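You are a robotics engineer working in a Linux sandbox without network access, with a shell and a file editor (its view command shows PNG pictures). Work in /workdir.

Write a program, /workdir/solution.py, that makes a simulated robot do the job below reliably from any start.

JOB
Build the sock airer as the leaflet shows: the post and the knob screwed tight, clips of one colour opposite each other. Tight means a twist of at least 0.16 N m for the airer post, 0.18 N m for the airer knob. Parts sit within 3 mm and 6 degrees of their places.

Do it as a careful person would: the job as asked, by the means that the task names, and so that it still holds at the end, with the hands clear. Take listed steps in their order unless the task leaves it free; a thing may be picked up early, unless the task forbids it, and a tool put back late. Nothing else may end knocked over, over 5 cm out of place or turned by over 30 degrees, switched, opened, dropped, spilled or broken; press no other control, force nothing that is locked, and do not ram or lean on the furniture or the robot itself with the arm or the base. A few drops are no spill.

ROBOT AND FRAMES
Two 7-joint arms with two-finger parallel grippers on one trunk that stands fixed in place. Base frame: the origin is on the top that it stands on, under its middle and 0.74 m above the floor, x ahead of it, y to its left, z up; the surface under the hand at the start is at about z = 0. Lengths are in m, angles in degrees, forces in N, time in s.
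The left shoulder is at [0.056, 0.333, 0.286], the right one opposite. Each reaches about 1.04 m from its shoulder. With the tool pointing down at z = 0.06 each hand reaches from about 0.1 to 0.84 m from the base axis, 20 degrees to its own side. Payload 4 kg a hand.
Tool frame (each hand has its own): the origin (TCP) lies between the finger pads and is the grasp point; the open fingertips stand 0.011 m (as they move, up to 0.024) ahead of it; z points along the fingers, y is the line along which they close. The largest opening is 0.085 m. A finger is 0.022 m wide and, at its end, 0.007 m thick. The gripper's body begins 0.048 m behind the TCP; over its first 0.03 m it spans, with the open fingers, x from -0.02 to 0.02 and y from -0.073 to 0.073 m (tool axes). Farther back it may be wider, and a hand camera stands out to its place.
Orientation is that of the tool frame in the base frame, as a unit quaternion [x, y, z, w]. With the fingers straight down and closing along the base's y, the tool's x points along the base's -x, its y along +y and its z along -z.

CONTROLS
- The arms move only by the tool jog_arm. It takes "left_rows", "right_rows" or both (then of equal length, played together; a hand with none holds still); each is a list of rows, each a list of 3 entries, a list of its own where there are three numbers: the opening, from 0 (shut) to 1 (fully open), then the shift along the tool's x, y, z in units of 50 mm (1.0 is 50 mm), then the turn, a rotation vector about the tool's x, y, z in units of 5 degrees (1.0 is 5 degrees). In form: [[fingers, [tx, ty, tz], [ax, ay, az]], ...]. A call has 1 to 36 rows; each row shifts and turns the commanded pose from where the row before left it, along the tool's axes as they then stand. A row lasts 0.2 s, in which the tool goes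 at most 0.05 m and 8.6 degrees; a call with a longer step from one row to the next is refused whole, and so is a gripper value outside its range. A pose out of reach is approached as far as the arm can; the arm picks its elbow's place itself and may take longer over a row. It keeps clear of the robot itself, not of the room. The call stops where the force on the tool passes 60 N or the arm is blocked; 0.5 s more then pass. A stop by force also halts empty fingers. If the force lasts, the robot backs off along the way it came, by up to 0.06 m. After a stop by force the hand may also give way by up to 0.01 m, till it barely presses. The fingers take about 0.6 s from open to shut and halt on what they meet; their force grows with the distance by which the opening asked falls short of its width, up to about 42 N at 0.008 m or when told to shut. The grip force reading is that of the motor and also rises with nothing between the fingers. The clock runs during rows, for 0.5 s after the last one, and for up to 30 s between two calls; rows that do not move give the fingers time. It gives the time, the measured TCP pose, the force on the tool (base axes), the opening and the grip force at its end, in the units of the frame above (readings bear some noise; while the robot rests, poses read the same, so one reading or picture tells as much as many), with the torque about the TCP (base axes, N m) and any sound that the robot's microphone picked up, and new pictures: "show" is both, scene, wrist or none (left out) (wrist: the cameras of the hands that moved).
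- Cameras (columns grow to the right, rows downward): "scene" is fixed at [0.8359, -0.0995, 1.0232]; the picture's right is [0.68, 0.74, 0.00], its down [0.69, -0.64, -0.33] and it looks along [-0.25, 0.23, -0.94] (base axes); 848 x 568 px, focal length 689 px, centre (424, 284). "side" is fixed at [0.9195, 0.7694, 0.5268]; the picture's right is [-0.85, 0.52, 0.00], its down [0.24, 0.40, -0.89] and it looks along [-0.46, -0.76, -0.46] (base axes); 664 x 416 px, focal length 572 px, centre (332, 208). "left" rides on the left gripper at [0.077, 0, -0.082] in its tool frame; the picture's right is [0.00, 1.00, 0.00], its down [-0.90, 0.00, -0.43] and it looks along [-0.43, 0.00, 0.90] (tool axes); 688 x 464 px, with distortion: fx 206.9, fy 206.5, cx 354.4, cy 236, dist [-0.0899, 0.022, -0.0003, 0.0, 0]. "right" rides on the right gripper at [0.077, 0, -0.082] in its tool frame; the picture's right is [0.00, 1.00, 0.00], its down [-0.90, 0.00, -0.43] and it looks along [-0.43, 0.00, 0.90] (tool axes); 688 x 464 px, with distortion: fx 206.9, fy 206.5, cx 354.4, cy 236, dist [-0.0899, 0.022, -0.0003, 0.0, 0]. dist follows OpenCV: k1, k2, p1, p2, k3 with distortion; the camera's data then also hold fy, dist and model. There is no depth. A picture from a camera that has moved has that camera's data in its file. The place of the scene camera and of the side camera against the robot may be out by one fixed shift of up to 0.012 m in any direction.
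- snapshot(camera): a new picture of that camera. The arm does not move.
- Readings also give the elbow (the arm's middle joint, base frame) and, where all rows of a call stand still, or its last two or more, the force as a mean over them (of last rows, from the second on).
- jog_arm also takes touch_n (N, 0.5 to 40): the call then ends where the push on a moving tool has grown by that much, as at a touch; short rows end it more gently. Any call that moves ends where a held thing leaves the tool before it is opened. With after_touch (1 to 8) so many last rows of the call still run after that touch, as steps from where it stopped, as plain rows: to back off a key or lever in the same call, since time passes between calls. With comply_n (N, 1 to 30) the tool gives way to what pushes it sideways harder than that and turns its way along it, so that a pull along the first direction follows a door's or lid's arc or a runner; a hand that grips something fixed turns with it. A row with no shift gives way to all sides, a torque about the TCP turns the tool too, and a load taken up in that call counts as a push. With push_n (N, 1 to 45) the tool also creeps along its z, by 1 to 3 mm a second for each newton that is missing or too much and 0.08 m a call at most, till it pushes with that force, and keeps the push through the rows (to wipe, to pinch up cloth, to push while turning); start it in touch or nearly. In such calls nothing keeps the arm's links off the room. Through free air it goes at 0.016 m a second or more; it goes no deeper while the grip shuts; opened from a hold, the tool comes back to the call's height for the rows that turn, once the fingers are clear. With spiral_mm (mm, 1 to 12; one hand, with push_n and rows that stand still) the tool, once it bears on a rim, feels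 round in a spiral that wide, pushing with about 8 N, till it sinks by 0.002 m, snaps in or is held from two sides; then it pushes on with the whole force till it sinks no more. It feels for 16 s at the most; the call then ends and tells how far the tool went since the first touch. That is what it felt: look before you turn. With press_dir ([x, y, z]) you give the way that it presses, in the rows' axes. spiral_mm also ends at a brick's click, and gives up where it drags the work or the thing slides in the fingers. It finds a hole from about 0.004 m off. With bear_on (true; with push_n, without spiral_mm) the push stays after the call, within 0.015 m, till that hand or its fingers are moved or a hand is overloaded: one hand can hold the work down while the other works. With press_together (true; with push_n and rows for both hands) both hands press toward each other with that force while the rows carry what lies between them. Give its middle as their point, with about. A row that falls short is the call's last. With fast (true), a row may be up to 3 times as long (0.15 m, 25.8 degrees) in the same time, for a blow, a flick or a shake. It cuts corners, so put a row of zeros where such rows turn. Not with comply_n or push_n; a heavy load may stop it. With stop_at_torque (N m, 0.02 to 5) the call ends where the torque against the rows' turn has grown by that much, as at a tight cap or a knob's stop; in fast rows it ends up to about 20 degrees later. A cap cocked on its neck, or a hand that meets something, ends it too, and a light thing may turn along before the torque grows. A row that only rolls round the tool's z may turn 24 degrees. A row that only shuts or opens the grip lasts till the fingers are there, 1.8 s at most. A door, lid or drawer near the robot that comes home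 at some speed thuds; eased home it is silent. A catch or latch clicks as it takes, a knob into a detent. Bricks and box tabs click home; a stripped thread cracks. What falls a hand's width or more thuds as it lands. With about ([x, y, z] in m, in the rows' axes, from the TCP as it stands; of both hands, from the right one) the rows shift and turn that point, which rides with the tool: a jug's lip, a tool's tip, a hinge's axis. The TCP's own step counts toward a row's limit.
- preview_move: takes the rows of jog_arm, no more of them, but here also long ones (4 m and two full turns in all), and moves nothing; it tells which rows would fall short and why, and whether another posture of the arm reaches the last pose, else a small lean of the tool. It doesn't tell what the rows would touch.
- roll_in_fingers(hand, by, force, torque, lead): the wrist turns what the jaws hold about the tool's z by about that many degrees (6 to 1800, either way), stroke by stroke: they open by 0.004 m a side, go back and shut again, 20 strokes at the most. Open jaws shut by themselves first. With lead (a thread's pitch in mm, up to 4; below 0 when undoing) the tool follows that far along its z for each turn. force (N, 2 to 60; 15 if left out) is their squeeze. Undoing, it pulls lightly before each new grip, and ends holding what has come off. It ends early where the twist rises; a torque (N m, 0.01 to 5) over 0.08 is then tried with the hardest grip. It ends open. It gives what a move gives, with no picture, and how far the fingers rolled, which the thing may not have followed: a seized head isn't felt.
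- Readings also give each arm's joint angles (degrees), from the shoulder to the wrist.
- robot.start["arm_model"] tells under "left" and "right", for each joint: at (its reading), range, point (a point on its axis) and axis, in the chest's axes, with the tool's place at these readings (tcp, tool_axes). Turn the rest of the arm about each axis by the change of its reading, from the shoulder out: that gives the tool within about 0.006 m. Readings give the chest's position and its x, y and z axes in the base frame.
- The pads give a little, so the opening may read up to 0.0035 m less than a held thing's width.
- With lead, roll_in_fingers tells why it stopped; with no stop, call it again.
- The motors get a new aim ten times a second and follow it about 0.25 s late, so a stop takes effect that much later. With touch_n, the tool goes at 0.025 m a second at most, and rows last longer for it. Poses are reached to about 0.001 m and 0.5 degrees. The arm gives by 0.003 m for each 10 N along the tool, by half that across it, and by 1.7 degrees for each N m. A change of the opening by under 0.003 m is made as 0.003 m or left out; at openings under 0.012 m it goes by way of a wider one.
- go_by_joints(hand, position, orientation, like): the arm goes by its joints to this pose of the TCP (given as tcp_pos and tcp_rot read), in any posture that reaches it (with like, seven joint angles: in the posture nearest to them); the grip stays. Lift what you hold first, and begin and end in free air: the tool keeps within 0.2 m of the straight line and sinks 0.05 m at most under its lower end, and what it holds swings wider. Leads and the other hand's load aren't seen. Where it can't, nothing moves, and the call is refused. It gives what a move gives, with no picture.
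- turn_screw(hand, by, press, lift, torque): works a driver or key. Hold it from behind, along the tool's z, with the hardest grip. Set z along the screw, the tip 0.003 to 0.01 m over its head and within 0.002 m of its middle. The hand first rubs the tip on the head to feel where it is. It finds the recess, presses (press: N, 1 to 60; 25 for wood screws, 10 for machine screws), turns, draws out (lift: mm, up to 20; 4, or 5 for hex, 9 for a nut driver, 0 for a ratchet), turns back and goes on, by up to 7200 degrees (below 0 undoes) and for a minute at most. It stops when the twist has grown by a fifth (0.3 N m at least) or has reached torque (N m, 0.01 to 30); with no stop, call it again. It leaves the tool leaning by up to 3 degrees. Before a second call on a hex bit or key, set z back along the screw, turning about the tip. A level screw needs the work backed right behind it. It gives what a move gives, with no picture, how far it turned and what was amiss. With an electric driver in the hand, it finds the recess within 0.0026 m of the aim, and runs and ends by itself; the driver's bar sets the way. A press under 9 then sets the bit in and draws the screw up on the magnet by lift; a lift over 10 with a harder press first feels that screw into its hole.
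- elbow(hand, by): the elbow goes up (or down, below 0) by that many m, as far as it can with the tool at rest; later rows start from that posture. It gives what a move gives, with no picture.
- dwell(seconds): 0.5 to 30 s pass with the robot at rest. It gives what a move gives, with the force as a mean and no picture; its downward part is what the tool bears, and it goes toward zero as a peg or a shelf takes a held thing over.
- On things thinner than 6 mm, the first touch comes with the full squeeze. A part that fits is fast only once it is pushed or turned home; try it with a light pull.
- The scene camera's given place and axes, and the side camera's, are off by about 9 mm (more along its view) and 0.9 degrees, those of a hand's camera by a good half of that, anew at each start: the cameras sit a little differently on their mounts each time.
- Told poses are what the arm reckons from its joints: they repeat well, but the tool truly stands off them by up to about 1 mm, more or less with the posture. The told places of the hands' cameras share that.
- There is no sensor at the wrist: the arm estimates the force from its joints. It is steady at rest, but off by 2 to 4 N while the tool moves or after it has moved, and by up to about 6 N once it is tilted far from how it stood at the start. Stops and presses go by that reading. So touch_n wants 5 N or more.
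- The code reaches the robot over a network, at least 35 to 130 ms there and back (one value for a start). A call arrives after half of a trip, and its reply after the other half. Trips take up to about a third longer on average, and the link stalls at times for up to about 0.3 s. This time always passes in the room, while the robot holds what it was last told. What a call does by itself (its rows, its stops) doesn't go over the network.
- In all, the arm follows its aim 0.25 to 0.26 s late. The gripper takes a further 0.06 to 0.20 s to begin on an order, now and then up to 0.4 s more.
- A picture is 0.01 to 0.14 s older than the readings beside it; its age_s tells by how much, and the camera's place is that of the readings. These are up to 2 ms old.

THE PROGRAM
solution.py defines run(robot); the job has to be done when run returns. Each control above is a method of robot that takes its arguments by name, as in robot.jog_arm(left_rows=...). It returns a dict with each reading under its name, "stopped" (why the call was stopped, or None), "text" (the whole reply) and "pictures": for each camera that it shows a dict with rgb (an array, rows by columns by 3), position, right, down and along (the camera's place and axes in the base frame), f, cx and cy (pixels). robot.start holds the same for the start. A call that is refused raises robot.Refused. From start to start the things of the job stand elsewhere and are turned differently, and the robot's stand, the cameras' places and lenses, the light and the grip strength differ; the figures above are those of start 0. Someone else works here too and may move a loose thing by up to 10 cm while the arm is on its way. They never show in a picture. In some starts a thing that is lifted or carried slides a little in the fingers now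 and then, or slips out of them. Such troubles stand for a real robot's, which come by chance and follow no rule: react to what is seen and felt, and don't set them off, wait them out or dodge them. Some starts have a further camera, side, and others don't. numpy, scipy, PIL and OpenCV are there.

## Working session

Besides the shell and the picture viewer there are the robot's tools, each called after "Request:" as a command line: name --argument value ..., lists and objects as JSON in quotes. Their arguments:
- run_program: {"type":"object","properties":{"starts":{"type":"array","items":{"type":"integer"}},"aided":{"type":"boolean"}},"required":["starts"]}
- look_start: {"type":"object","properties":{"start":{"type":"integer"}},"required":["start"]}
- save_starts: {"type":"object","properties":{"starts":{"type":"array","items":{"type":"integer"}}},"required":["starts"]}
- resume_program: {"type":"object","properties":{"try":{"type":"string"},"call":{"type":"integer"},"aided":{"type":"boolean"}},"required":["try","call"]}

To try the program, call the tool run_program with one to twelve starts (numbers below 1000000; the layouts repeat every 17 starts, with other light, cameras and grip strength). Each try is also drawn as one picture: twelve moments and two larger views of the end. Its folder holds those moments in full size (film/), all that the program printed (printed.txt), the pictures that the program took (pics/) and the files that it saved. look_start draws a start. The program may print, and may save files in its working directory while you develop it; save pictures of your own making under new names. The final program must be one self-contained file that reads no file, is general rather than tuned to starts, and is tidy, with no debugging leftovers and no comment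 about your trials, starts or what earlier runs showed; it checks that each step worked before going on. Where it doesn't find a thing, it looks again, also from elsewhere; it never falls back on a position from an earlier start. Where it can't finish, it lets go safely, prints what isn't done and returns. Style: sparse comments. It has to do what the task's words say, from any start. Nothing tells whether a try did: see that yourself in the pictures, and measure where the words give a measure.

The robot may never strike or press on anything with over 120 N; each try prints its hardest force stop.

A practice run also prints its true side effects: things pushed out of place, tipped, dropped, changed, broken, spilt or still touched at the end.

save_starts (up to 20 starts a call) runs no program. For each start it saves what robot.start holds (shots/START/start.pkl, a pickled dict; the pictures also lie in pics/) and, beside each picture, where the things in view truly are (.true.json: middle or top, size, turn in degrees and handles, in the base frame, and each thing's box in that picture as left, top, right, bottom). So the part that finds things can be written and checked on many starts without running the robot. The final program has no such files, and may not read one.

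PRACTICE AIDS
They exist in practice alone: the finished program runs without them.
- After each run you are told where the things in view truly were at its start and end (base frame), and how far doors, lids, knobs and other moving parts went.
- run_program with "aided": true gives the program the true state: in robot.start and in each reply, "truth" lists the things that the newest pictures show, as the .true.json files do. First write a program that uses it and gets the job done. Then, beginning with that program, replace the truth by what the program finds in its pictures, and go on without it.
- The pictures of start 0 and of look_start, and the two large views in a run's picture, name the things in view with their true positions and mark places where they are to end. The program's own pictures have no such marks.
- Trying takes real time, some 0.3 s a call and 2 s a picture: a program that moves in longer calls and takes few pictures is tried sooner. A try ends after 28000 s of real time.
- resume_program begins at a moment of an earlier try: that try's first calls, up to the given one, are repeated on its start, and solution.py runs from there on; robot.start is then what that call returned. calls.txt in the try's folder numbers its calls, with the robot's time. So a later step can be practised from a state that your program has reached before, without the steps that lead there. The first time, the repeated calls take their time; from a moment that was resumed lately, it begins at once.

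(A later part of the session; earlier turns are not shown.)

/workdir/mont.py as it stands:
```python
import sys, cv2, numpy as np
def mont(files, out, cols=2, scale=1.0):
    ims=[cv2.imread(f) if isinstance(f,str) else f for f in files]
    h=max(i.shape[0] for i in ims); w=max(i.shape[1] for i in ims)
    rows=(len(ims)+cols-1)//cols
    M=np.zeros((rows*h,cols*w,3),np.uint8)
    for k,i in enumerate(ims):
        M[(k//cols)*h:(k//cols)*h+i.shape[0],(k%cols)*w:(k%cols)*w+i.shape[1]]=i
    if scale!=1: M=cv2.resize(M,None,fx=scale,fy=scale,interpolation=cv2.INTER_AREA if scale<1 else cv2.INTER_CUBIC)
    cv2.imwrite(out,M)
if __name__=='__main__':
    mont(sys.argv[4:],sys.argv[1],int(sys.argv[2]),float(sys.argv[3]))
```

```bash
cd /workdir; sed -n 974,1444p solution.py
```

```text
    def grasp(self, hand, tool, width, slack, height=CLEAR, part=None):
        """Closes the fingers at this pose. False if something was in their way."""
        hand.set_gap(width + slack)
        hand.travel(hand.above(tool), height)
        if part and fit(*part, [hand.snap()], (1, 1, 1, 0, 0, 0), (1.5, 1.5, 0, 0, 0, 0))[1] < 0.33:
            raise Trouble('a part is not where it was')
        if hand.feel(tool, 3, 7) or hand.pose[2, 3] < tool[2, 3] + 2:
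            hand.set_gap(0)
            if hand.gap < width - 4.5:
                raise Trouble('the fingers did not close on the part')
            if hand.gap < width + 2:
                return True
            hand.let_go(slack)
        hand.rise(height)
        return False

    def hold(self, hand, tool, width, slack):
        if not self.grasp(hand, tool, width, slack):
            raise Trouble('the fingers cannot get round the part')

    def nudge(self, hand, tool, gap, points):
        """Pushes a part away from the tray's wall, with the fingertips just above the rim."""
        tool = shift(z=max(0, RIM + 4 - carry(tool, (0, 0, finger_reach(gap)))[2])) @ tool
        goal = max((tool @ shift(y=-18), tool @ shift(y=18)),
                   key=lambda goal: norm(points - goal[:2, 3], axis=1).min() - self.crowding(goal))
        hand.set_gap(gap)
        hand.travel(hand.above(tool))
        if hand.feel(tool, 3, 7):
            hand.feel(goal, 1.5)
        hand.withdraw()

    def take(self, hand, shape, pose, grips, height, points=None):
        """Takes a part by the first of the grips (tool, width, slack) that has room among these points."""
        def tightness(grip):
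            tool, width, slack = grip
            return 0 if points is None else self.crowding(tool) - min(1.5, room(tool, width + slack, points))

        grips = [grip for grip in grips if self.crowding(grip[0]) <= MARGIN]
        for tool, width, slack in sorted(grips, key=tightness)[:3]:
            brushes = max(map(self.crowding, hand.path(tool, 38))) > self.crowding(tool) + 5
            if self.grasp(hand, tool, width, slack, CLEAR if brushes else height, (shape, pose)):
                hand.load, hand.held = shape, centred(inv(hand.pose) @ pose)
                hand.width, hand.source = hand.gap, hand.pose
                return hand.move(shift(z=25) @ hand.aim, 8)
        if grips and points is not None:
            self.nudge(hand, grips[0][0], grips[0][1] + 12, points)
        raise Trouble('the fingers find no room beside the part')

    def take_round(self, hand, shape, pose, depth, width, points):
        headings = hand.outward(pose[:3, 3]) + np.arange(60, 301, 30)
        headings = sorted(headings, key=lambda heading: abs(wrap(heading - heading_of(hand.pose))))
        turns = np.array(headings) - bearing(pose[:2, 0])
        grips = [(pose @ pinch((0, 0, depth), turn, width), width, 10) for turn in turns]
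        self.take(hand, shape, pose, grips, 80, points)

    def take_post(self, hand):
        self.look_at_airer(hand)
        view, (pose, *_) = self.find(hand, 'the post', spot_post, POST_TRAY)
        if not lying(pose):
            heading = hand.easy_heading(pose[:3, 3])
            pose = self.confirmed(refit_post(hand.look(carry(pose, (0, 0, 90)), 200, heading, lead=0.3), pose))
            return self.take(hand, POST, pose, [(pointing(carry(pose, (0, 0, 99)), heading), 30, 16)], 190)
        points = obstacles(view, carry(pose, (0, 0, 43)))
        middle, heading = carry(pose, (0, 0, 65)), bearing(pose[:2, 2])
        view = self.close_look(hand, middle, 170)
        found = refit_post(view, pose)
        if found[1] < 0.6:
            found = refit_askew([self.close_look(hand, middle + carry(yaw(heading), (0, 50, 0)), 190), view], heading)
        pose = self.confirmed(found)
        heading, lean = bearing(-pose[:2, 2]), np.clip(87 - tilt(pose) - SLANT, -30, 0)
        grips = [(ahead(pinch(carry(pose, (0, 0, along)) - (0, 0, depth), heading, width, lean), 3), width, 7)
                 for along, depth, width in ((79, 10, 30), (46, 8.4, 22), (38, 8, 22), (30, 7.6, 22))]
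        self.take(hand, POST, pose, grips, 110, points)
        hand.rise(200)

    def take_hub(self, hand):
        view, (pose, *_) = self.find(hand, 'the hub', spot_hub, POST_TRAY)
        points = obstacles(view, pose[:3, 3])
        headings = [hand.easy_heading(pose[:3, 3], bearing(pose[:2, 0]) + np.array([k, k + 180])) for k in (0, 90)]
        view = self.close_look(hand, carry(pose, (0, 0, 20)), 150, headings)
        pose = self.confirmed(refit_flat(view, HUB, pose, 5))
        turns = 90 * np.round((np.array(headings) - bearing(pose[:2, 0])) / 90)
        self.take(hand, HUB, pose, [(pose @ pinch((0, 0, 3), turn, 56), 56, 9) for turn in turns], 80, points)

    def take_arm(self, hand):
        poses = self.find(hand, 'an arm', lambda view: spot_arms(view, self.standing()), ARM_TRAY, RACK)[1]
        pose = min(poses, key=lambda pose: pose[0, 3])
        view = self.close_look(hand, carry(pose, (60, 0, 28)), 150, [bearing(-pose[:2, 0])])
        pose = self.confirmed(fit(ARM, pose, [view], TURNING, (4, 4, 0, 0, 0, 0)))
        self.take(hand, ARM, pose, [(pinch(carry(pose, (5, 0, 19)), bearing(-pose[:2, 0]), 13), 13, 12)], 130)

    def take_disc(self, hand):
        view, (pose, *_) = self.find(hand, 'the lock disc', spot_disc, POST_TRAY)
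        points = obstacles(view, pose[:3, 3])
        view = self.close_look(hand, carry(pose, (0, 0, 10)), 150)
        self.take_round(hand, DISC, self.confirmed(refit_flat(view, DISC, pose)), 1.3, 54, points)

    def take_knob(self, hand):
        view, (pose, *_) = self.find(hand, 'the knob', lambda view: spot_knob(view, self.standing()), POST_TRAY)
        middle = carry(pose, (0, 0, 10))
        points, floor = obstacles(view, middle), floor_at(view, middle)
        view = self.close_look(hand, middle, 145)
        poses = spot_knob(view, self.standing())
        pose = self.confirmed(refit_knob(view, poses[0]) if poses else (None, 0), 0.42)
        if not lying(pose):
            return self.take_round(hand, KNOB, pose, 3, 30, points)
        tips = (*carry(pose, (0, 0, 12))[:2], floor + 6.5)
        tool = ahead(pinch(tips, bearing(-pose[:2, 2]), 30, -SLANT), 1)
        if self.crowding(tool) > MARGIN:
            self.lay_knob_in_tray(hand, pose, tips, points)
            raise Trouble('the knob lay too close to the airer')
        self.take(hand, KNOB, pose, [(tool, 30, 12)], 100)

    def lay_knob_in_tray(self, hand, pose, tips, points):
        """Fetches a fallen knob away from the airer, by any grip that has room there."""
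        middle = self.find(hand, 'the tray', trays, POST_TRAY)[1][0].mean(0)
        tools = [pinch(tips, bearing(pose[:2, 2]) + turn, 30, lean) for lean in (0, -SLANT, SLANT) for turn in (0, 180)]
        tools = [tool for tool in tools if abs(hand.wrist_roll(tool)) < 160 and not hand.overreach(tool)]
        self.take(hand, KNOB, pose, [(tool, 30, 12) for tool in tools], CLEAR, points)
        turned = yaw(hand.easy_heading(middle) - heading_of(hand.source)) @ hand.source
        hand.source = frame((*middle, turned[2, 3]), turned[:3, :3])
        self.persist(hand.put_back)

    def take_clip(self, hand, colour, lean, turn):
        """Takes a clip with the hand turned so far from the peg, which hangs square to the rack."""
        spot = partial(spot_clips, colour=colour, among=self.standing())
        _, (pose, *_) = self.find(hand, f'the {colour} clip', spot, ARM_TRAY, RACK)
        view = self.close_look(hand, carry(pose, (0, 0, 78)), 140, (-90, 90))
        pose = self.confirmed(fit(CAP, pose, [view], SLIDING, (7, 7, 0, 0, 0, 0)))
        rail = self.confirmed(fit(RAIL, pose, [view], (0.5, 0.5, 0, 0, 0, 90), (0, 0, 0, 0, 0, 90)), 0.15)
        heading = hand.easy_heading(pose[:3, 3], bearing(rail[:2, 1]) + turn + np.array([0, 180]))
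        pose = place(pose[:2, 3], pose[2, 3], heading - turn)
        tips = carry(pose, (0, 0, 67 + 11 * np.sin(np.radians(lean))))
        self.take(hand, CLIP, pose, [(ahead(pinch(tips, heading, 26, lean), -lean / 5), 26, 10)], 130)
        hand.move(shift(z=55) @ hand.aim, 12)

    @staticmethod
    def confirmed(found, least=0.5):
        if found[1] < least:
            raise Trouble('a part is not where it was')
        return found[0]

    # ------------------------------------------------------------ setting

    def view_load(self, hand):
        """Takes a picture and finds the held part in it, also after it has slid between the pads."""
        view = hand.snap()
        pose, pads, among = view.tool @ hand.held, view.tool @ shift(z=15), self.standing()
        found = fit(hand.load, pose, [view], (0.7, 0.7, 0.7, 0.7, 0.7, 0.7), about=pads, among=among)
        for turn, aside, play, enough in ((0, 1.5, 0, 0.85), (0, 0, 10, 0.85), (20, 0, 10, 0.55), (-20, 0, 10, 0.55)):
            if found[1] < enough:
                guess = pads @ pitch(turn) @ inv(pads) @ pose
                slid = fit(hand.load, guess, [view], (5, 1, 5, 0.7, 5, 0.7), (10, aside, 12, 0, play, 0), pads, among)
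                found = slid if slid[1] > found[1] + 0.06 else found
        if found[1] < 0.35:
            raise Trouble('the part is not in the fingers as it should be')
        hand.held = inv(view.tool) @ found[0]
        view.screens.append((hand.load, found[0]))
        return view

    def follow(self, views, leaning):
        """Finds the airer from all views. Unless the hand hides it, the last one must show it where it was."""
        axis = self.axis
        if not leaning:
            self.locate(views[-1:], 2)
            if norm(self.axis - axis) > 6:
                raise Trouble('the airer has moved')
        self.axis, heading = axis, self.heading  # the hub turns freely, so only the last view tells its heading
        self.locate(views, 1)
        self.heading = heading

    def set_in(self, hand, seat, entry, headings, press, slack):
        """Lowers the held part onto its seat, which it begins to enter so far above it."""
        def tool_at(height):
            pivot = frame((self.base() @ seat)[:3, 3])
            tool = shift(z=height) @ self.base() @ seat @ inv(hand.held)
            return tool if heading is None else pivot @ yaw(heading - heading_of(tool)) @ inv(pivot) @ tool

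        def shortfall():
            self.view_load(hand)
            return hand.pose[2, 3] - tool_at(0)[2, 3]

        leaning, over = tilt(inv(hand.held)) < 138, max(entry, self.top - seat[2, 3]) + 18
        heading = None if headings is None else hand.easy_heading(self.axis, headings)
        if heading is not None and leaning:
            for heading in np.sign(hand.shoulder[1]) * np.array([70, 85, 100]):
                if not hand.overreach(shift(30) @ tool_at(over)):
                    break
        views = []
        for offset in ((150, 85), (150, -85)) if leaning else ((77, 0),):
            hand.travel(ahead(tool_at(over), *offset), tool_at(over)[2, 3])
            views.append(self.view_load(hand))
            self.locate(views[-1:])
        hand.move(tool_at(over), 25)
        if leaning:
            hand.move(ahead(tool_at(entry + 16), -17), 12)
            views.append(self.view_load(hand))
            self.follow(views, leaning)
        if leaning or over > entry + 30:
            hand.move(tool_at(entry + 16), 12)
        for _ in range(3):
            if not hand.feel(tool_at(entry + 5), 1.2):
                hand.move(shift(z=6) @ hand.aim, 3)
            self.follow(views + [self.view_load(hand)], leaning)
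            off = untwist(inv(tool_at(entry + 5) @ hand.held) @ hand.pose @ hand.held)
            if norm(off[:2]) < 1.2 and norm(off[3:]) < 1.5:
                break
        hand.feel(tool_at(entry + 3), 0.25)
        if hand.feel(tool_at(entry - 4), 0.4):
            hand.feel(tool_at(-press), 1.2)
        short = shortfall()
        if press > 0 and min(slack, 3) < short < entry + 3:
            hand.play([hand.aim] * 5, push_n=8, spiral_mm=4 if leaning else 2.5, press_dir=(-hand.pose[2, :3]).tolist())
            short = shortfall()
        if short > slack or (hand.load is POST and short < -3.3):  # that deep, the post stands beside the stud
            hand.move(shift(z=entry + 8 - short) @ hand.aim, 5)
            raise Trouble('the part does not go in')

    def mount(self, hand, take, shape, seat, entry, headings=None, colour=None, press=5, slack=3):
        """Fetches a part, sets it on the airer and makes sure that it sits there."""
        if hand.load or hand.source is None or not self.sits(hand, shape, seat, colour):
            if not hand.load:
                take(hand)
            self.set_in(hand, seat, entry, headings, press, slack)
            hand.let_go(8 if shape is ARM else 14)
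            if not self.sits(hand, shape, seat, colour):
                raise Trouble('the part does not sit in its place')
        hand.source = None
        self.built.append((shape, seat))

    # ------------------------------------------------------------ screwing

    def run_down(self, hand, tool):
        """Rolls the part down its thread till it bears."""
        self.hold(hand, tool, 30, 14)
        for _ in range(3):
            hand.call('roll_in_fingers', hand=hand.side, by=1440, force=20, torque=0.12, lead=1.5)
            if hand.stopped:
                break
        hand.set_gap(44)
        hand.withdraw()

    def wrench(self, hand, angle, press, **stop):
        """Turns the gripped part and lets go. True if it ends firm. A press keeps pads and foot from slipping."""
        if press:  # aimed a little inward, since the arm yields outward under a push
            way = (carry(yaw(hand.outward(self.axis)), (-0.17, 0, -0.985)) @ hand.pose[:3, :3]).tolist()
            hand.play([hand.aim] * 6, press_dir=way, **press)
            hand.opening = 0
            hand.play([hand.aim] * 4, press_dir=way, **press)
        hand.play([hand.aim @ yaw(part * angle / 28) for part in range(1, 29)], **stop, **press)
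        loaded, halted = hand.torque[2], 'torque' in (hand.stopped or '')
        hand.set_gap(46)
        return halted or loaded - hand.torque[2] > FIRM

    def tighten(self, hand, presses, limit):
        if not any(self.wrench(hand, 42, press, stop_at_torque=limit) for press in presses):
            raise Trouble('the part does not get tight')
        hand.withdraw()

    def settle(self, hand, shape, z):
        """Notes that a part is screwed down to this height, and checks it."""
        hand.move(shift(z=35) @ hand.aim)
        self.built = [part for part in self.built if part[0] is not shape] + [(shape, shift(z=z))]
        if self.refit(hand.snap(), shape, shift(z=z))[0] > 2.5:
            raise Trouble('the part is not screwed down')

    # ------------------------------------------------------------ the steps

    def set_post(self):
        z = BOSS + 5  # where its thread begins
        self.mount(self.right, self.take_post, POST, shift(z=z), STUD_TOP - z, ANY_HEADING, slack=1.8)
        self.top = POST_TOP + 5

    def run_post_down(self):
        heading = self.right.outward(self.axis) + 180
        self.look_at_airer(self.right, heading)
        self.run_down(self.right, pointing((*self.axis, COLLAR + 14), heading))

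    def tighten_post(self):
        hand, heading = self.right, self.right.outward(self.axis) + 210
        self.look_at_airer(hand, heading)
        self.hold(hand, pointing((*self.axis, POST_TOP - PALM + 6), heading), 30, 16)
        self.tighten(hand, [{}, PRESS], 0.55)
        self.settle(hand, POST, BOSS)

    def set_hub(self):
        self.heading = self.left.outward(self.axis) + 45
        self.mount(self.right, self.take_hub, HUB, shift(z=COLLAR), POST_TOP - COLLAR,
                   self.heading + np.arange(0, 360, 90))
        self.built[-1], self.mark = (HUB, shift(z=COLLAR)), (HUB, COLLAR)

    def set_arm(self, number):
        self.mount(self.left, self.take_arm, ARM, ARM_SEATS[number], 18, slack=6)

    def set_disc(self):
        self.mount(self.right, self.take_disc, DISC, shift(z=ARM_TOP + 0.7), POST_TOP - ARM_TOP,
                   self.heading + np.arange(45, 360, 90))
        self.mark = (DISC, ARM_TOP + 0.7)

    def set_knob(self):
        z = DISC_TOP + 3  # where its thread begins
        self.mount(self.right, self.take_knob, KNOB, shift(z=z), POST_TOP - z, ANY_HEADING, 'teal')
        self.top = KNOB_TOP + 3

    def run_knob_down(self):
        heading = self.right.outward(self.axis) + 180
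        self.look_at_airer(self.right, heading)
        self.run_down(self.right, pinch((*self.axis, DISC_TOP + 6), heading, 30))

    def loop_grip(self, turn):
        """The right hand's pose on the knob's loop that leaves the wrist room for this turn."""
        heading = self.right.outward(self.axis) + 180 + 0.7 * turn
        wire = loop_heading(self.look_at_airer(self.right, heading), self.axis)
        return pinch((*self.axis, DISC_TOP + 23.5), heading + wrap(wire - heading, 180), 4)

    def tighten_knob(self):
        self.hold(self.right, self.loop_grip(42), 4.5, 16)
        self.tighten(self.right, [PRESS], 0.75)
        self.settle(self.right, KNOB, DISC_TOP)
        self.clamped = True

    def loosen_knob(self):
        """The left hand holds an arm meanwhile, or the post would come loose instead."""
        tool = self.loop_grip(-90)
        eye = max((self.base() @ seat @ shift(EYE - 5, 0, 15) for seat in self.arm_seats), key=lambda eye: eye[1, 3])
        self.hold(self.left, pinch(eye[:3, 3], bearing(-eye[:2, 0]), 28, -40), 28, 30)
        self.hold(self.right, tool, 4.5, 16)
        self.wrench(self.right, -90, PRESS)
        self.right.withdraw()
        self.left.let_go(20)

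    def mark_cross(self):
        self.cross = cross_of(self.arm_seats)
        self.mark = (self.cross, 0)

    def arm_skews(self, hand):
        """Finds the hub and tells how far each arm is turned in its socket."""
        self.mark_cross()
        view = self.look_at_airer(hand)
        self.mark = (HUB, COLLAR)
        self.locate([view], 2)
        arm_seats, among = [], self.standing(ARM)
        for seat in ARM_SEATS:
            found = fit(ARM, self.base() @ seat, [view], (0.4, 0.4, 0.5, 0, 0, 9), (0, 0, 0, 0, 0, 10), among=among)
            arm_seats.append(inv(self.base()) @ self.confirmed(found))
        self.built = [part for part in self.built if part[0] is not ARM] + [(ARM, seat) for seat in arm_seats]
        self.arm_seats = arm_seats
        return skews_of(arm_seats)

    def turn_knob(self, angle):
        hand = self.right
        heading = hand.outward(self.axis) + 180 + angle / 2
        self.look_at_airer(hand, heading)
        self.hold(hand, pinch((*self.axis, DISC_TOP + 5), heading, 30), 30, 14)
        hand.play([hand.aim @ yaw(part * angle / 24) for part in range(1, 25)])
        hand.let_go(14)

    def pinch_eyes(self):
        hand = min((self.left, self.right), key=lambda hand: norm(hand.shoulder[:2] - self.axis))
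        for seat, skew in zip(ARM_SEATS, self.arm_skews(self.right)):
            if abs(skew) > 1.3:
                self.look_at_airer(hand)
                eye = self.base() @ seat @ shift(EYE, 0, 17)
                heading = hand.easy_heading(eye[:3, 3], bearing(eye[:2, 0]) + np.array([0, 180]))
                if self.grasp(hand, pinch(eye[:3, 3], heading, 28), 28, 30):
                    hand.let_go(20)

    def align_arms(self):
        """The knob can drag the arms round in their sockets. Then it is eased, and they are pinched back."""
        for allowed in (2.6, 3, 3):
            if np.abs(self.arm_skews(self.right)).max() < allowed:
                break
            self.turn_knob(-120)
            self.pinch_eyes()
            self.turn_knob(120)

    def clamp_anew(self):
        self.clamped = False
        for step in (self.loosen_knob, self.pinch_eyes):
            with suppress(Trouble):
                step()
            self.get_clear()
        for step in (self.run_knob_down, self.align_arms, self.tighten_knob):
            self.persist(step)

    def check_arms(self):
        """The last turn of the knob can drag the arms as well."""
        for _ in range(3):
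            if self.clamped and np.abs(self.arm_skews(self.right)).max() < 3.3:
                break
            self.clamp_anew()

    def find_eyes(self):
        self.arm_skews(self.left)
        self.mark_cross()

    def clip_seat(self, number):
        return self.arm_seats[number] @ shift(EYE, 0, 28 - 66)

    def set_clip(self, number):
        hand, seat, colour = self.left, self.clip_seat(number), CLIP_COLOURS[number]
        cap = carry(self.base() @ seat, (0, 0, 67 + 76))
        facing = hand.outward(cap) + 180
        lean = next((lean for lean in (0, 10, 20) if not hand.overreach(pinch(cap, facing, 26, lean))), 30)
        turn = facing - bearing((self.base() @ seat)[:2, 0])
        take = partial(self.take_clip, colour=colour, lean=lean, turn=turn)
        self.mount(hand, take, CLIP, seat, 66, colour=colour, press=-1, slack=7)

    def finish(self):
        if np.abs(skews_of(self.arm_seats)).max() > 3.7:
            raise Trouble('an arm has turned in its socket')
        for number, colour in enumerate(CLIP_COLOURS[:3]):
            if not self.sits(self.left, CLIP, self.clip_seat(number), colour):
                raise Trouble(f'one of the {colour} clips is no longer in its eye')
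        self.left.park()

    def steps(self):
        return [('finding the parts', self.prepare_right),
                ('setting the post on the foot', self.set_post),
                ('screwing the post down', self.run_post_down),
                ('tightening the post', self.tighten_post),
                ('setting the hub', self.set_hub),
                ('finding the hub again', self.prepare_left),
                *((f'setting arm {n + 1}', partial(self.set_arm, n)) for n in range(4)),
                ('setting the lock disc', self.set_disc),
                ('setting the knob', self.set_knob),
                ('screwing the knob down', self.run_knob_down),
                ('lining up the arms', self.align_arms),
                ('tightening the knob', self.tighten_knob),
                ('checking the arms', self.check_arms),
                ('finding the eyes', self.find_eyes),
                *((f'hanging clip {n + 1}', partial(self.set_clip, n)) for n in range(4)),
                ('the last check', self.finish)]

    def get_clear(self):
        for hand in (self.left, self.right):
            hand.get_clear()

    def persist(self, step):
        for attempt in range(ATTEMPTS):
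            try:
                if attempt:
                    self.get_clear()
                if attempt == ATTEMPTS // 2:  # a fresh grip may do better
                    self.left.put_back()
                    self.right.put_back()
                return step()
            except Trouble:
                if attempt == ATTEMPTS - 1:
                    raise

    def give_up(self):
        for hand in (self.left, self.right):
            for action in (hand.get_clear, hand.put_back, hand.park):
                try:
                    action()
                except Trouble as trouble:
                    print(trouble)


def run(robot):
    job = Job(robot)
    steps = job.steps()
    for number, (_, step) in enumerate(steps):
        try:
            job.persist(step)
        except Trouble as trouble:
            job.give_up()
            print(f'Stopped, as {trouble}. Not done:', ', '.join(name for name, _ in steps[number:]))
            return
    print('The airer is built.')
```

```bash
cd /workdir; for s in 501 513 515 516 519 521 522 514; do echo "== $s"; ls runs/057_start$s/pics/*.png | xargs -n1 basename | sed 's/.png//; s/_right/r/; s/_left/l/' | tr '\n' ' '; echo; done
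```

```text
== 501
000l 000r 000_scene 000_side 007r 011r 016r 021r 025r 028r 033r 037r 042r 047r 051r 059r 072r 075r 080r 085r 092r 099r 103r 120r 133r 137r 141r 147r 155r 159r 166r 172r 176r 182l 186l 189l 193l 197l 200l 204l 209l 214l 221l 227l 232l 239l 243l 247l 252l 260l 265l 271l 277l 281l 285l 291l 298l 304l 307l 312l 318l 323l 327l 332l 339l 345l 350l 356l 363r 367r 372r 379r 384r 389r 395r 399r 403r 410r 418r 421r 425r 430r 435r 441r 445r 459r 462r 475r 478r 489r 501r 513r 516r 530r 534r 540l 544l 548l 553l 562l 567l 573l 579l 584l 588l 593l 601l 606l 609l 616l 622l 626l 630l 635l 643l 648l 655l 661l 665l 669l 674l 682l 687l 694l 700l 703l 706l 709l 
== 513
000l 000r 000_scene 000_side 007r 011r 016r 020r 024r 028r 033r 036r 041r 046r 051r 058r 069r 073r 078r 083r 089r 096r 101r 117r 130r 134r 139r 144r 152r 156r 163r 170r 174r 181l 185l 188l 191l 196l 199l 203l 207l 213l 220l 226l 231l 238l 242l 246l 251l 259l 264l 267l 273l 279l 283l 287l 293l 300l 306l 309l 314l 320l 325l 329l 334l 341l 347l 352l 358l 365r 369r 374r 382r 386r 392r 398r 402r 406r 413r 422r 426r 430r 435r 440r 446r 450r 464r 467r 484r 498r 502r 508l 512l 516l 521l 530l 535l 541l 547l 551l 556l 561l 569l 574l 580l 587l 591l 595l 600l 608l 613l 620l 626l 630l 634l 639l 647l 652l 655l 658l 665l 671l 674l 677l 680l 
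== 515
000l 000r 000_scene 000_side 007r 011r 016r 020r 024r 027r 032r 035r 040r 045r 050r 057r 070r 075r 080r 085r 088r 095r 102r 106r 122r 135r 139r 144r 149r 157r 161r 168r 174r 178r 184l 188l 191l 194l 199l 202l 206l 210l 216l 223l 229l 234l 240l 245l 249l 254l 262l 267l 271l 275l 282l 286l 290l 296l 303l 308l 314l 320l 324l 328l 334l 341l 346l 352l 358l 364r 368r 373r 381r 385r 392r 400r 409r 416r 420r 426r 432r 436r 440r 446r 453r 458r 463r 469r 473r 487r 490r 503r 509l 522r 535r 538r 552r 556r 562l 566l 570l 575l 583l 589l 595l 601l 605l 609l 614l 623l 628l 634l 640l 644l 649l 654l 663l 668l 674l 680l 684l 689l 694l 702l 707l 713l 719l 722l 726l 729l 
== 516
000l 000r 000_scene 000_side 007r 011r 016r 021r 024r 028r 033r 036r 041r 046r 051r 058r 067r 072r 077r 084r 095r 099r 104r 108r 115r 122r 126r 142r 155r 159r 163r 169r 176r 181r 188r 194r 198r 204l 208l 211l 214l 219l 222l 226l 230l 236l 243l 249l 254l 260l 265l 269l 274l 282l 287l 292l 299l 303l 307l 312l 320l 325l 331l 337l 341l 345l 350l 358l 363l 368l 375l 381r 385r 390r 399r 403r 408r 414r 419r 423r 429r 436r 440r 446r 452r 456r 470r 473r 488r 492r 499l 504l 508l 513l 521l 526l 533l 539l 543l 547l 552l 560l 566l 572l 578l 582l 586l 591l 600l 605l 611l 617l 621l 626l 631l 639l 644l 650l 657l 660l 663l 666l 
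== 519
000l 000r 000_scene 000_side 007r 011r 016r 020r 024r 027r 032r 035r 040r 045r 049r 054r 061r 069r 080r 084r 089r 094r 097r 104r 111r 115r 131r 144r 148r 152r 158r 165r 170r 177r 183r 187r 193l 197l 200l 203l 208l 211l 215l 219l 225l 232l 238l 243l 250l 254l 258l 263l 271l 276l 282l 288l 292l 296l 301l 309l 314l 317l 323l 329l 333l 338l 343l 351l 356l 362l 368l 374r 379r 384r 391r 395r 401r 407r 411r 415r 421r 429r 433r 438r 444r 448r 463r 466r 480r 484r 490l 495l 499l 504l 512l 517l 524l 530l 534l 538l 543l 553l 558l 564l 570l 574l 579l 584l 592l 597l 603l 610l 614l 618l 623l 631l 636l 643l 649l 652l 655l 658l 
== 521
000l 000r 000_scene 000_side 007r 011r 015r 019r 023r 026r 031r 034r 039r 044r 049r 056r 067r 071r 076r 081r 087r 096r 101r 117r 130r 134r 139r 144r 152r 156r 163r 170r 174r 179l 184l 187l 190l 194l 198l 202l 206l 212l 219l 225l 228l 233l 240l 244l 248l 253l 261l 266l 272l 278l 282l 287l 292l 299l 305l 310l 316l 321l 325l 330l 337l 343l 348l 354l 361r 365r 370r 377r 381r 387r 393r 397r 401r 407r 415r 419r 424r 430r 435r 449r 452r 465r 468r 479r 492r 495r 508r 512r 519l 523l 527l 532l 540l 546l 549l 555l 561l 565l 569l 574l 583l 588l 594l 600l 604l 609l 614l 622l 627l 633l 640l 644l 648l 653l 661l 666l 673l 679l 682l 685l 688l 
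== 522
000l 000r 000_scene 000_side 007r 011r 016r 020r 024r 027r 032r 036r 040r 045r 050r 057r 073r 077r 081r 086r 091r 098r 111r 115r 120r 125r 131r 138r 142r 158r 175r 179r 183r 189r 196r 201r 206r 210r 217r 221r 228l 232l 235l 238l 242l 246l 250l 254l 259l 267l 272l 278l 284l 288l 292l 297l 305l 310l 316l 322l 326l 330l 335l 343l 348l 351l 357l 363l 367l 371l 376l 384l 389l 394l 400l 407r 411r 416r 423r 428r 433r 439r 443r 447r 454r 463r 467r 471r 476r 481r 487r 491r 505r 508r 523r 527r 534l 538l 542l 548l 556l 561l 567l 573l 578l 582l 587l 595l 600l 607l 613l 617l 621l 626l 634l 639l 646l 652l 656l 660l 665l 673l 678l 685l 691l 694l 697l 700l 
== 514
000l 000r 000_scene 000_side 007r 011r 016r 021r 024r 028r 033r 036r 041r 046r 051r 058r 071r 076r 081r 086r 092r 099r 104r 120r 133r 137r 141r 147r 154r 159r 166r 172r 176r 182l 186l 189l 192l 197l 200l 204l 209l 214l 221l 227l 232l 239l 243l 247l 252l 260l 265l 271l 277l 281l 285l 291l 298l 304l 309l 315l 319l 324l 329l 336l 342l 347l 353l 361r 365r 370r 377r 381r 387r 394r 398r 402r 409r 416r 420r 425r 432r 436r 450r 453r 467r 471r 477l 482l 486l 491l 499l 504l 511l 517l 521l 525l 530l 538l 544l 550l 556l 560l 564l 570l 578l 583l 589l 595l 600l 604l 609l 617l 622l 629l 635l 638l 641l 644l 
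```

```bash
cd /workdir; P=runs/057_start501/pics; python3 mont.py view/a.png 4 0.6 $(for n in 395 399 403 410 418 421 425 430 435 441 445 459; do echo $P/${n}_right.png; done)
P=runs/057_start522/pics; python3 mont.py view/b.png 4 0.6 $(for n in 057 073 077 081 086 091 098 111 115 120 125 131 138 142 158 175; do echo $P/${n}_right.png; done)
P=runs/057_start516/pics; python3 mont.py view/c.png 4 0.6 $(for n in 046 051 058 067 072 077 084 095 099 104 108 115; do echo $P/${n}_right.png; done)
```

```text
(no output)
```

View /workdir/view/a.png

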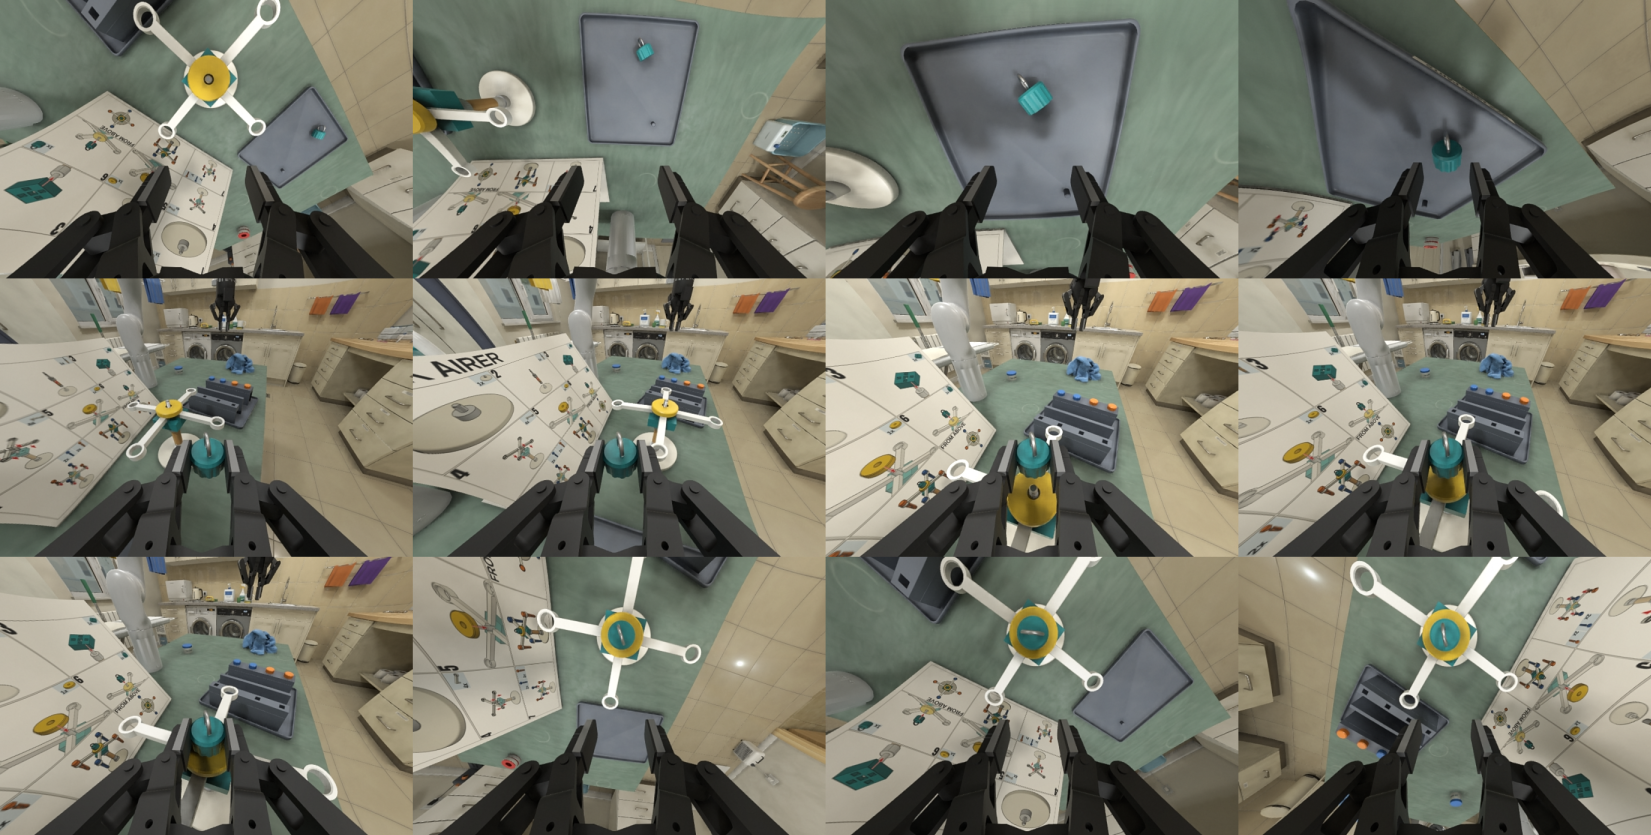

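View /workdir/view/b.png

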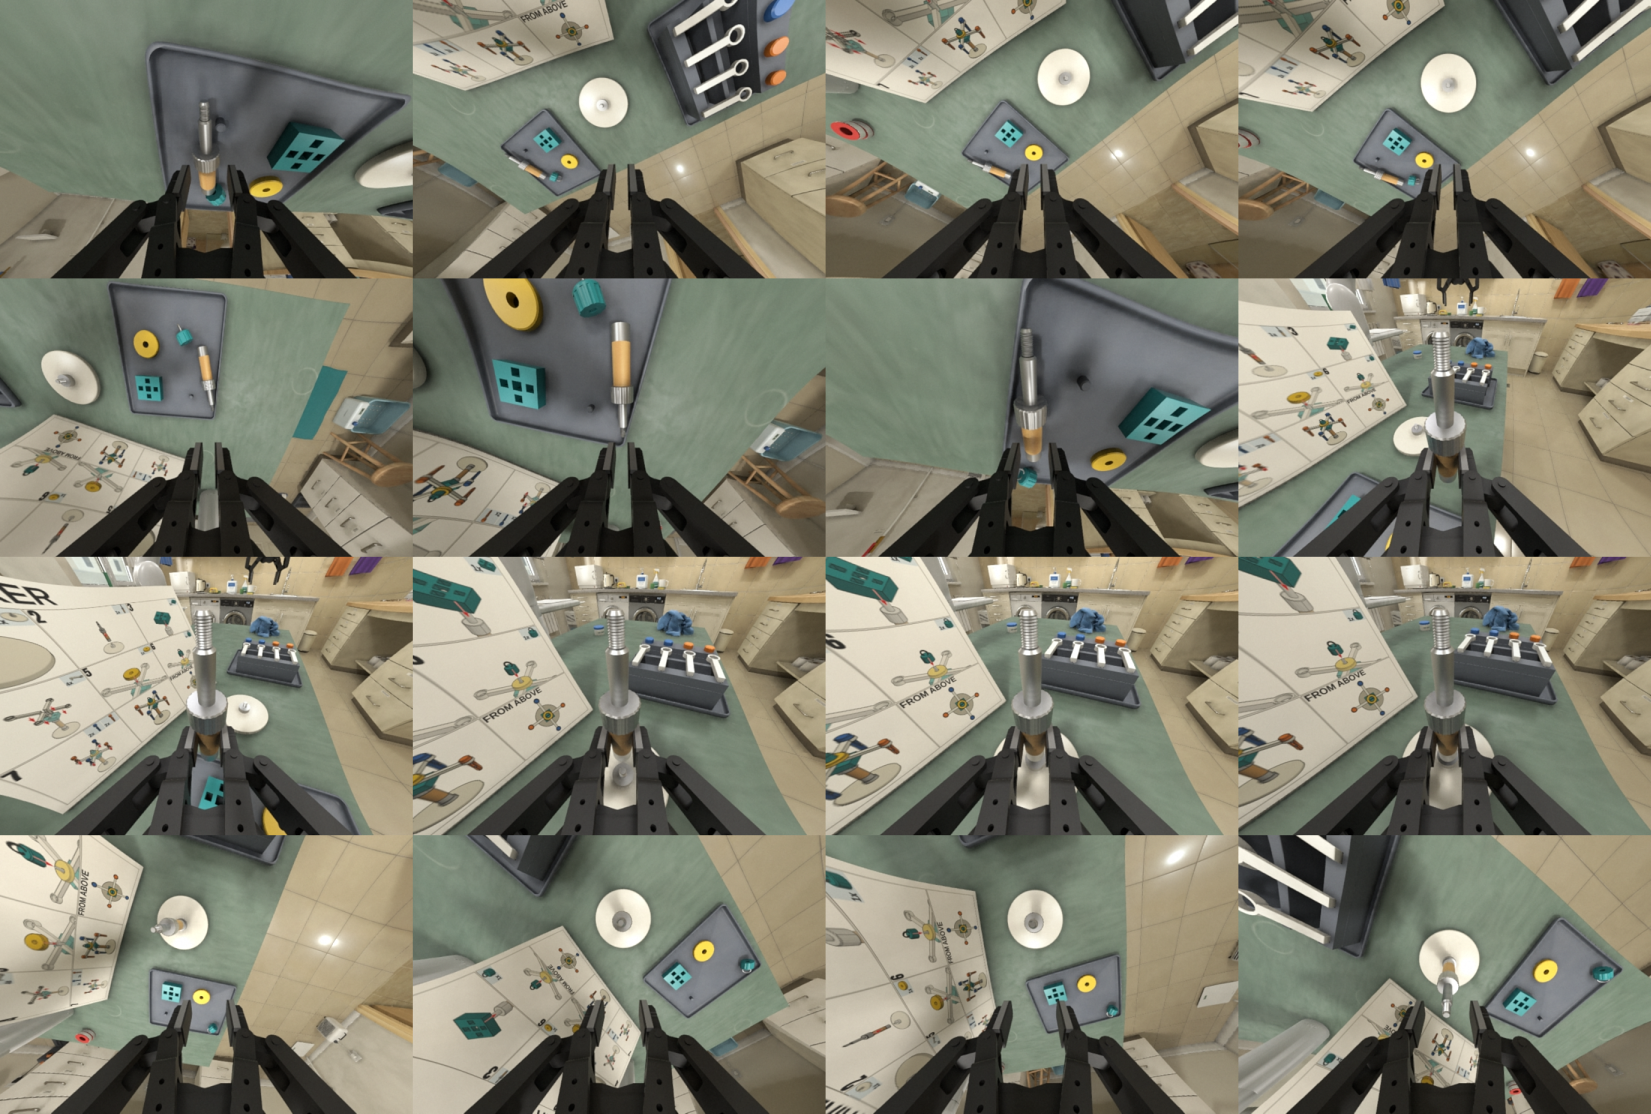

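View /workdir/view/c.png

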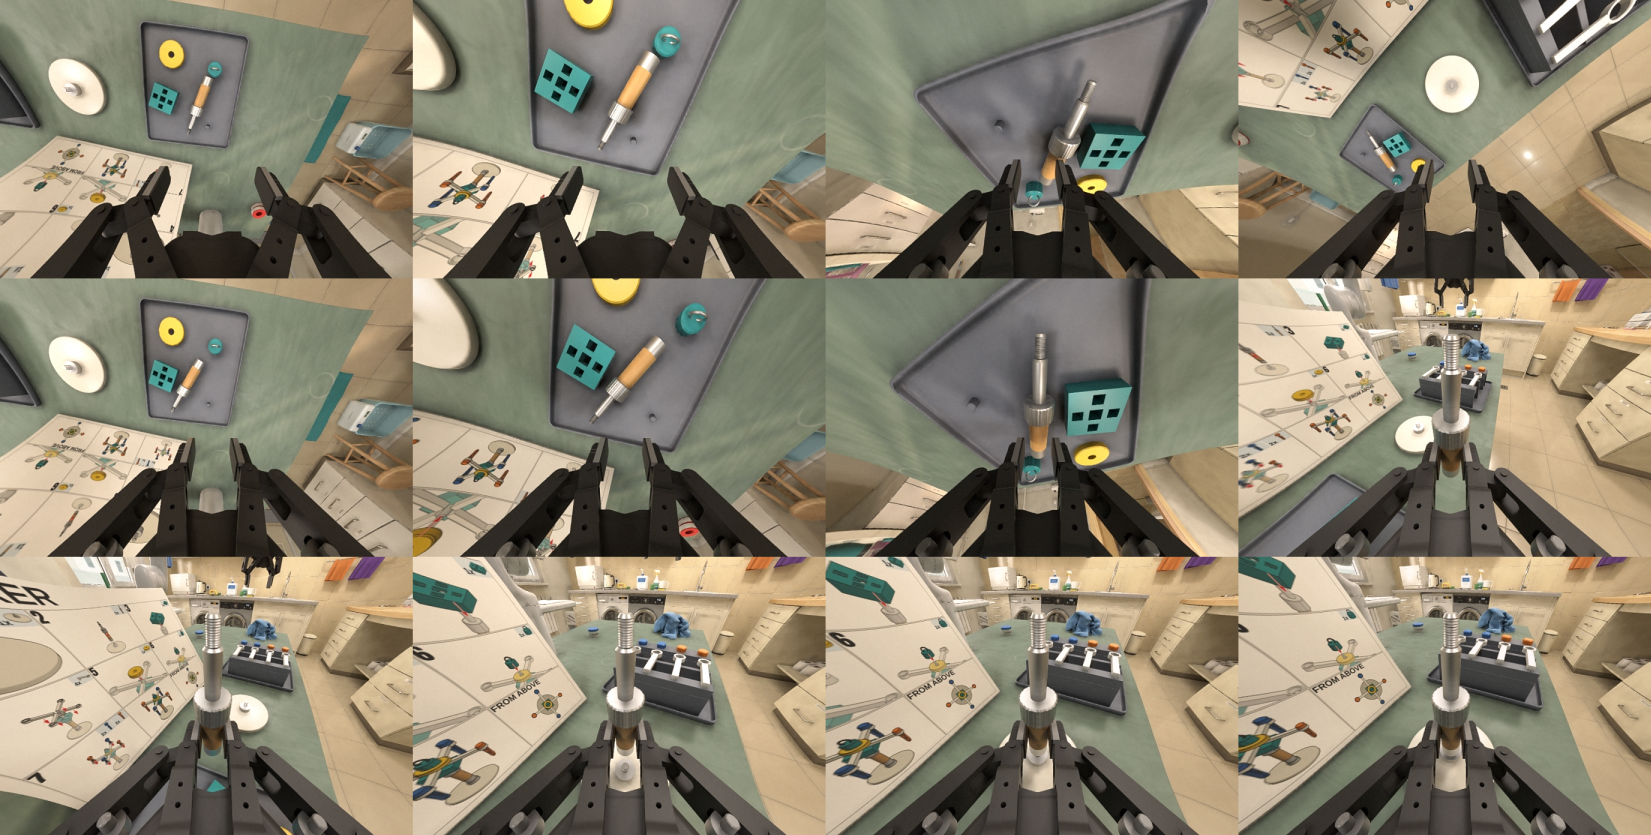

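```bash
cd /workdir; P=runs/057_start519/pics; python3 mont.py view/a.png 4 0.6 $(for n in 040 045 049 054 061 069 080 084; do echo $P/${n}_right.png; done)
P=runs/057_start515/pics; python3 mont.py view/b.png 4 0.6 $(for n in 364 368 373 381 385 392 400 409 416 420 426 432 436 440 446 453 458 463 469 473; do echo $P/${n}_right.png; done)
python3 mont.py view/c.png 4 0.6 $(for n in 462 475 489 516 534; do echo runs/057_start501/pics/${n}_right.png; done) $(for n in 452 465 479 495 512; do echo runs/057_start521/pics/${n}_right.png; done) $(for n in 435 440 446 467 484 502; do echo runs/057_start513/pics/${n}_right.png; done)
for s in 501 513 515 516 519 521 522 514; do echo "== $s"; grep -v -E "jog_arm$|dwell$|snapshot$" runs/057_start$s/calls.txt | tr '\n' ';' | cut -c1-600; echo; done
```

```text
== 501
55 88.3 s elbow;90 203.5 s roll_in_fingers;91 229.3 s roll_in_fingers;374 675.9 s elbow;408 787.2 s roll_in_fingers;409 813.0 s roll_in_fingers;

== 513
54 78.8 s elbow;89 191.3 s roll_in_fingers;90 216.5 s roll_in_fingers;379 664.7 s elbow;383 670.4 s elbow;414 777.9 s roll_in_fingers;415 803.9 s roll_in_fingers;

== 515
55 86.5 s elbow;60 93.1 s elbow;94 202.8 s roll_in_fingers;95 228.6 s roll_in_fingers;438 806.8 s roll_in_fingers;439 832.7 s roll_in_fingers;

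== 516
75 111.1 s elbow;110 224.9 s roll_in_fingers;111 250.5 s roll_in_fingers;418 791.7 s roll_in_fingers;419 818.2 s roll_in_fingers;

== 519
64 90.1 s elbow;102 204.6 s roll_in_fingers;103 229.9 s roll_in_fingers;413 748.9 s roll_in_fingers;414 775.7 s roll_in_fingers;

== 521
53 79.0 s elbow;89 192.0 s roll_in_fingers;90 217.3 s roll_in_fingers;399 742.5 s roll_in_fingers;400 768.9 s roll_in_fingers;

== 522
89 140.8 s elbow;94 147.3 s elbow;125 255.9 s roll_in_fingers;126 281.7 s roll_in_fingers;418 743.2 s elbow;422 748.4 s elbow;453 852.6 s roll_in_fingers;454 879.1 s roll_in_fingers;

== 514
55 91.4 s elbow;60 98.7 s elbow;91 208.2 s roll_in_fingers;92 233.8 s roll_in_fingers;400 782.4 s roll_in_fingers;401 809.0 s roll_in_fingers;
```

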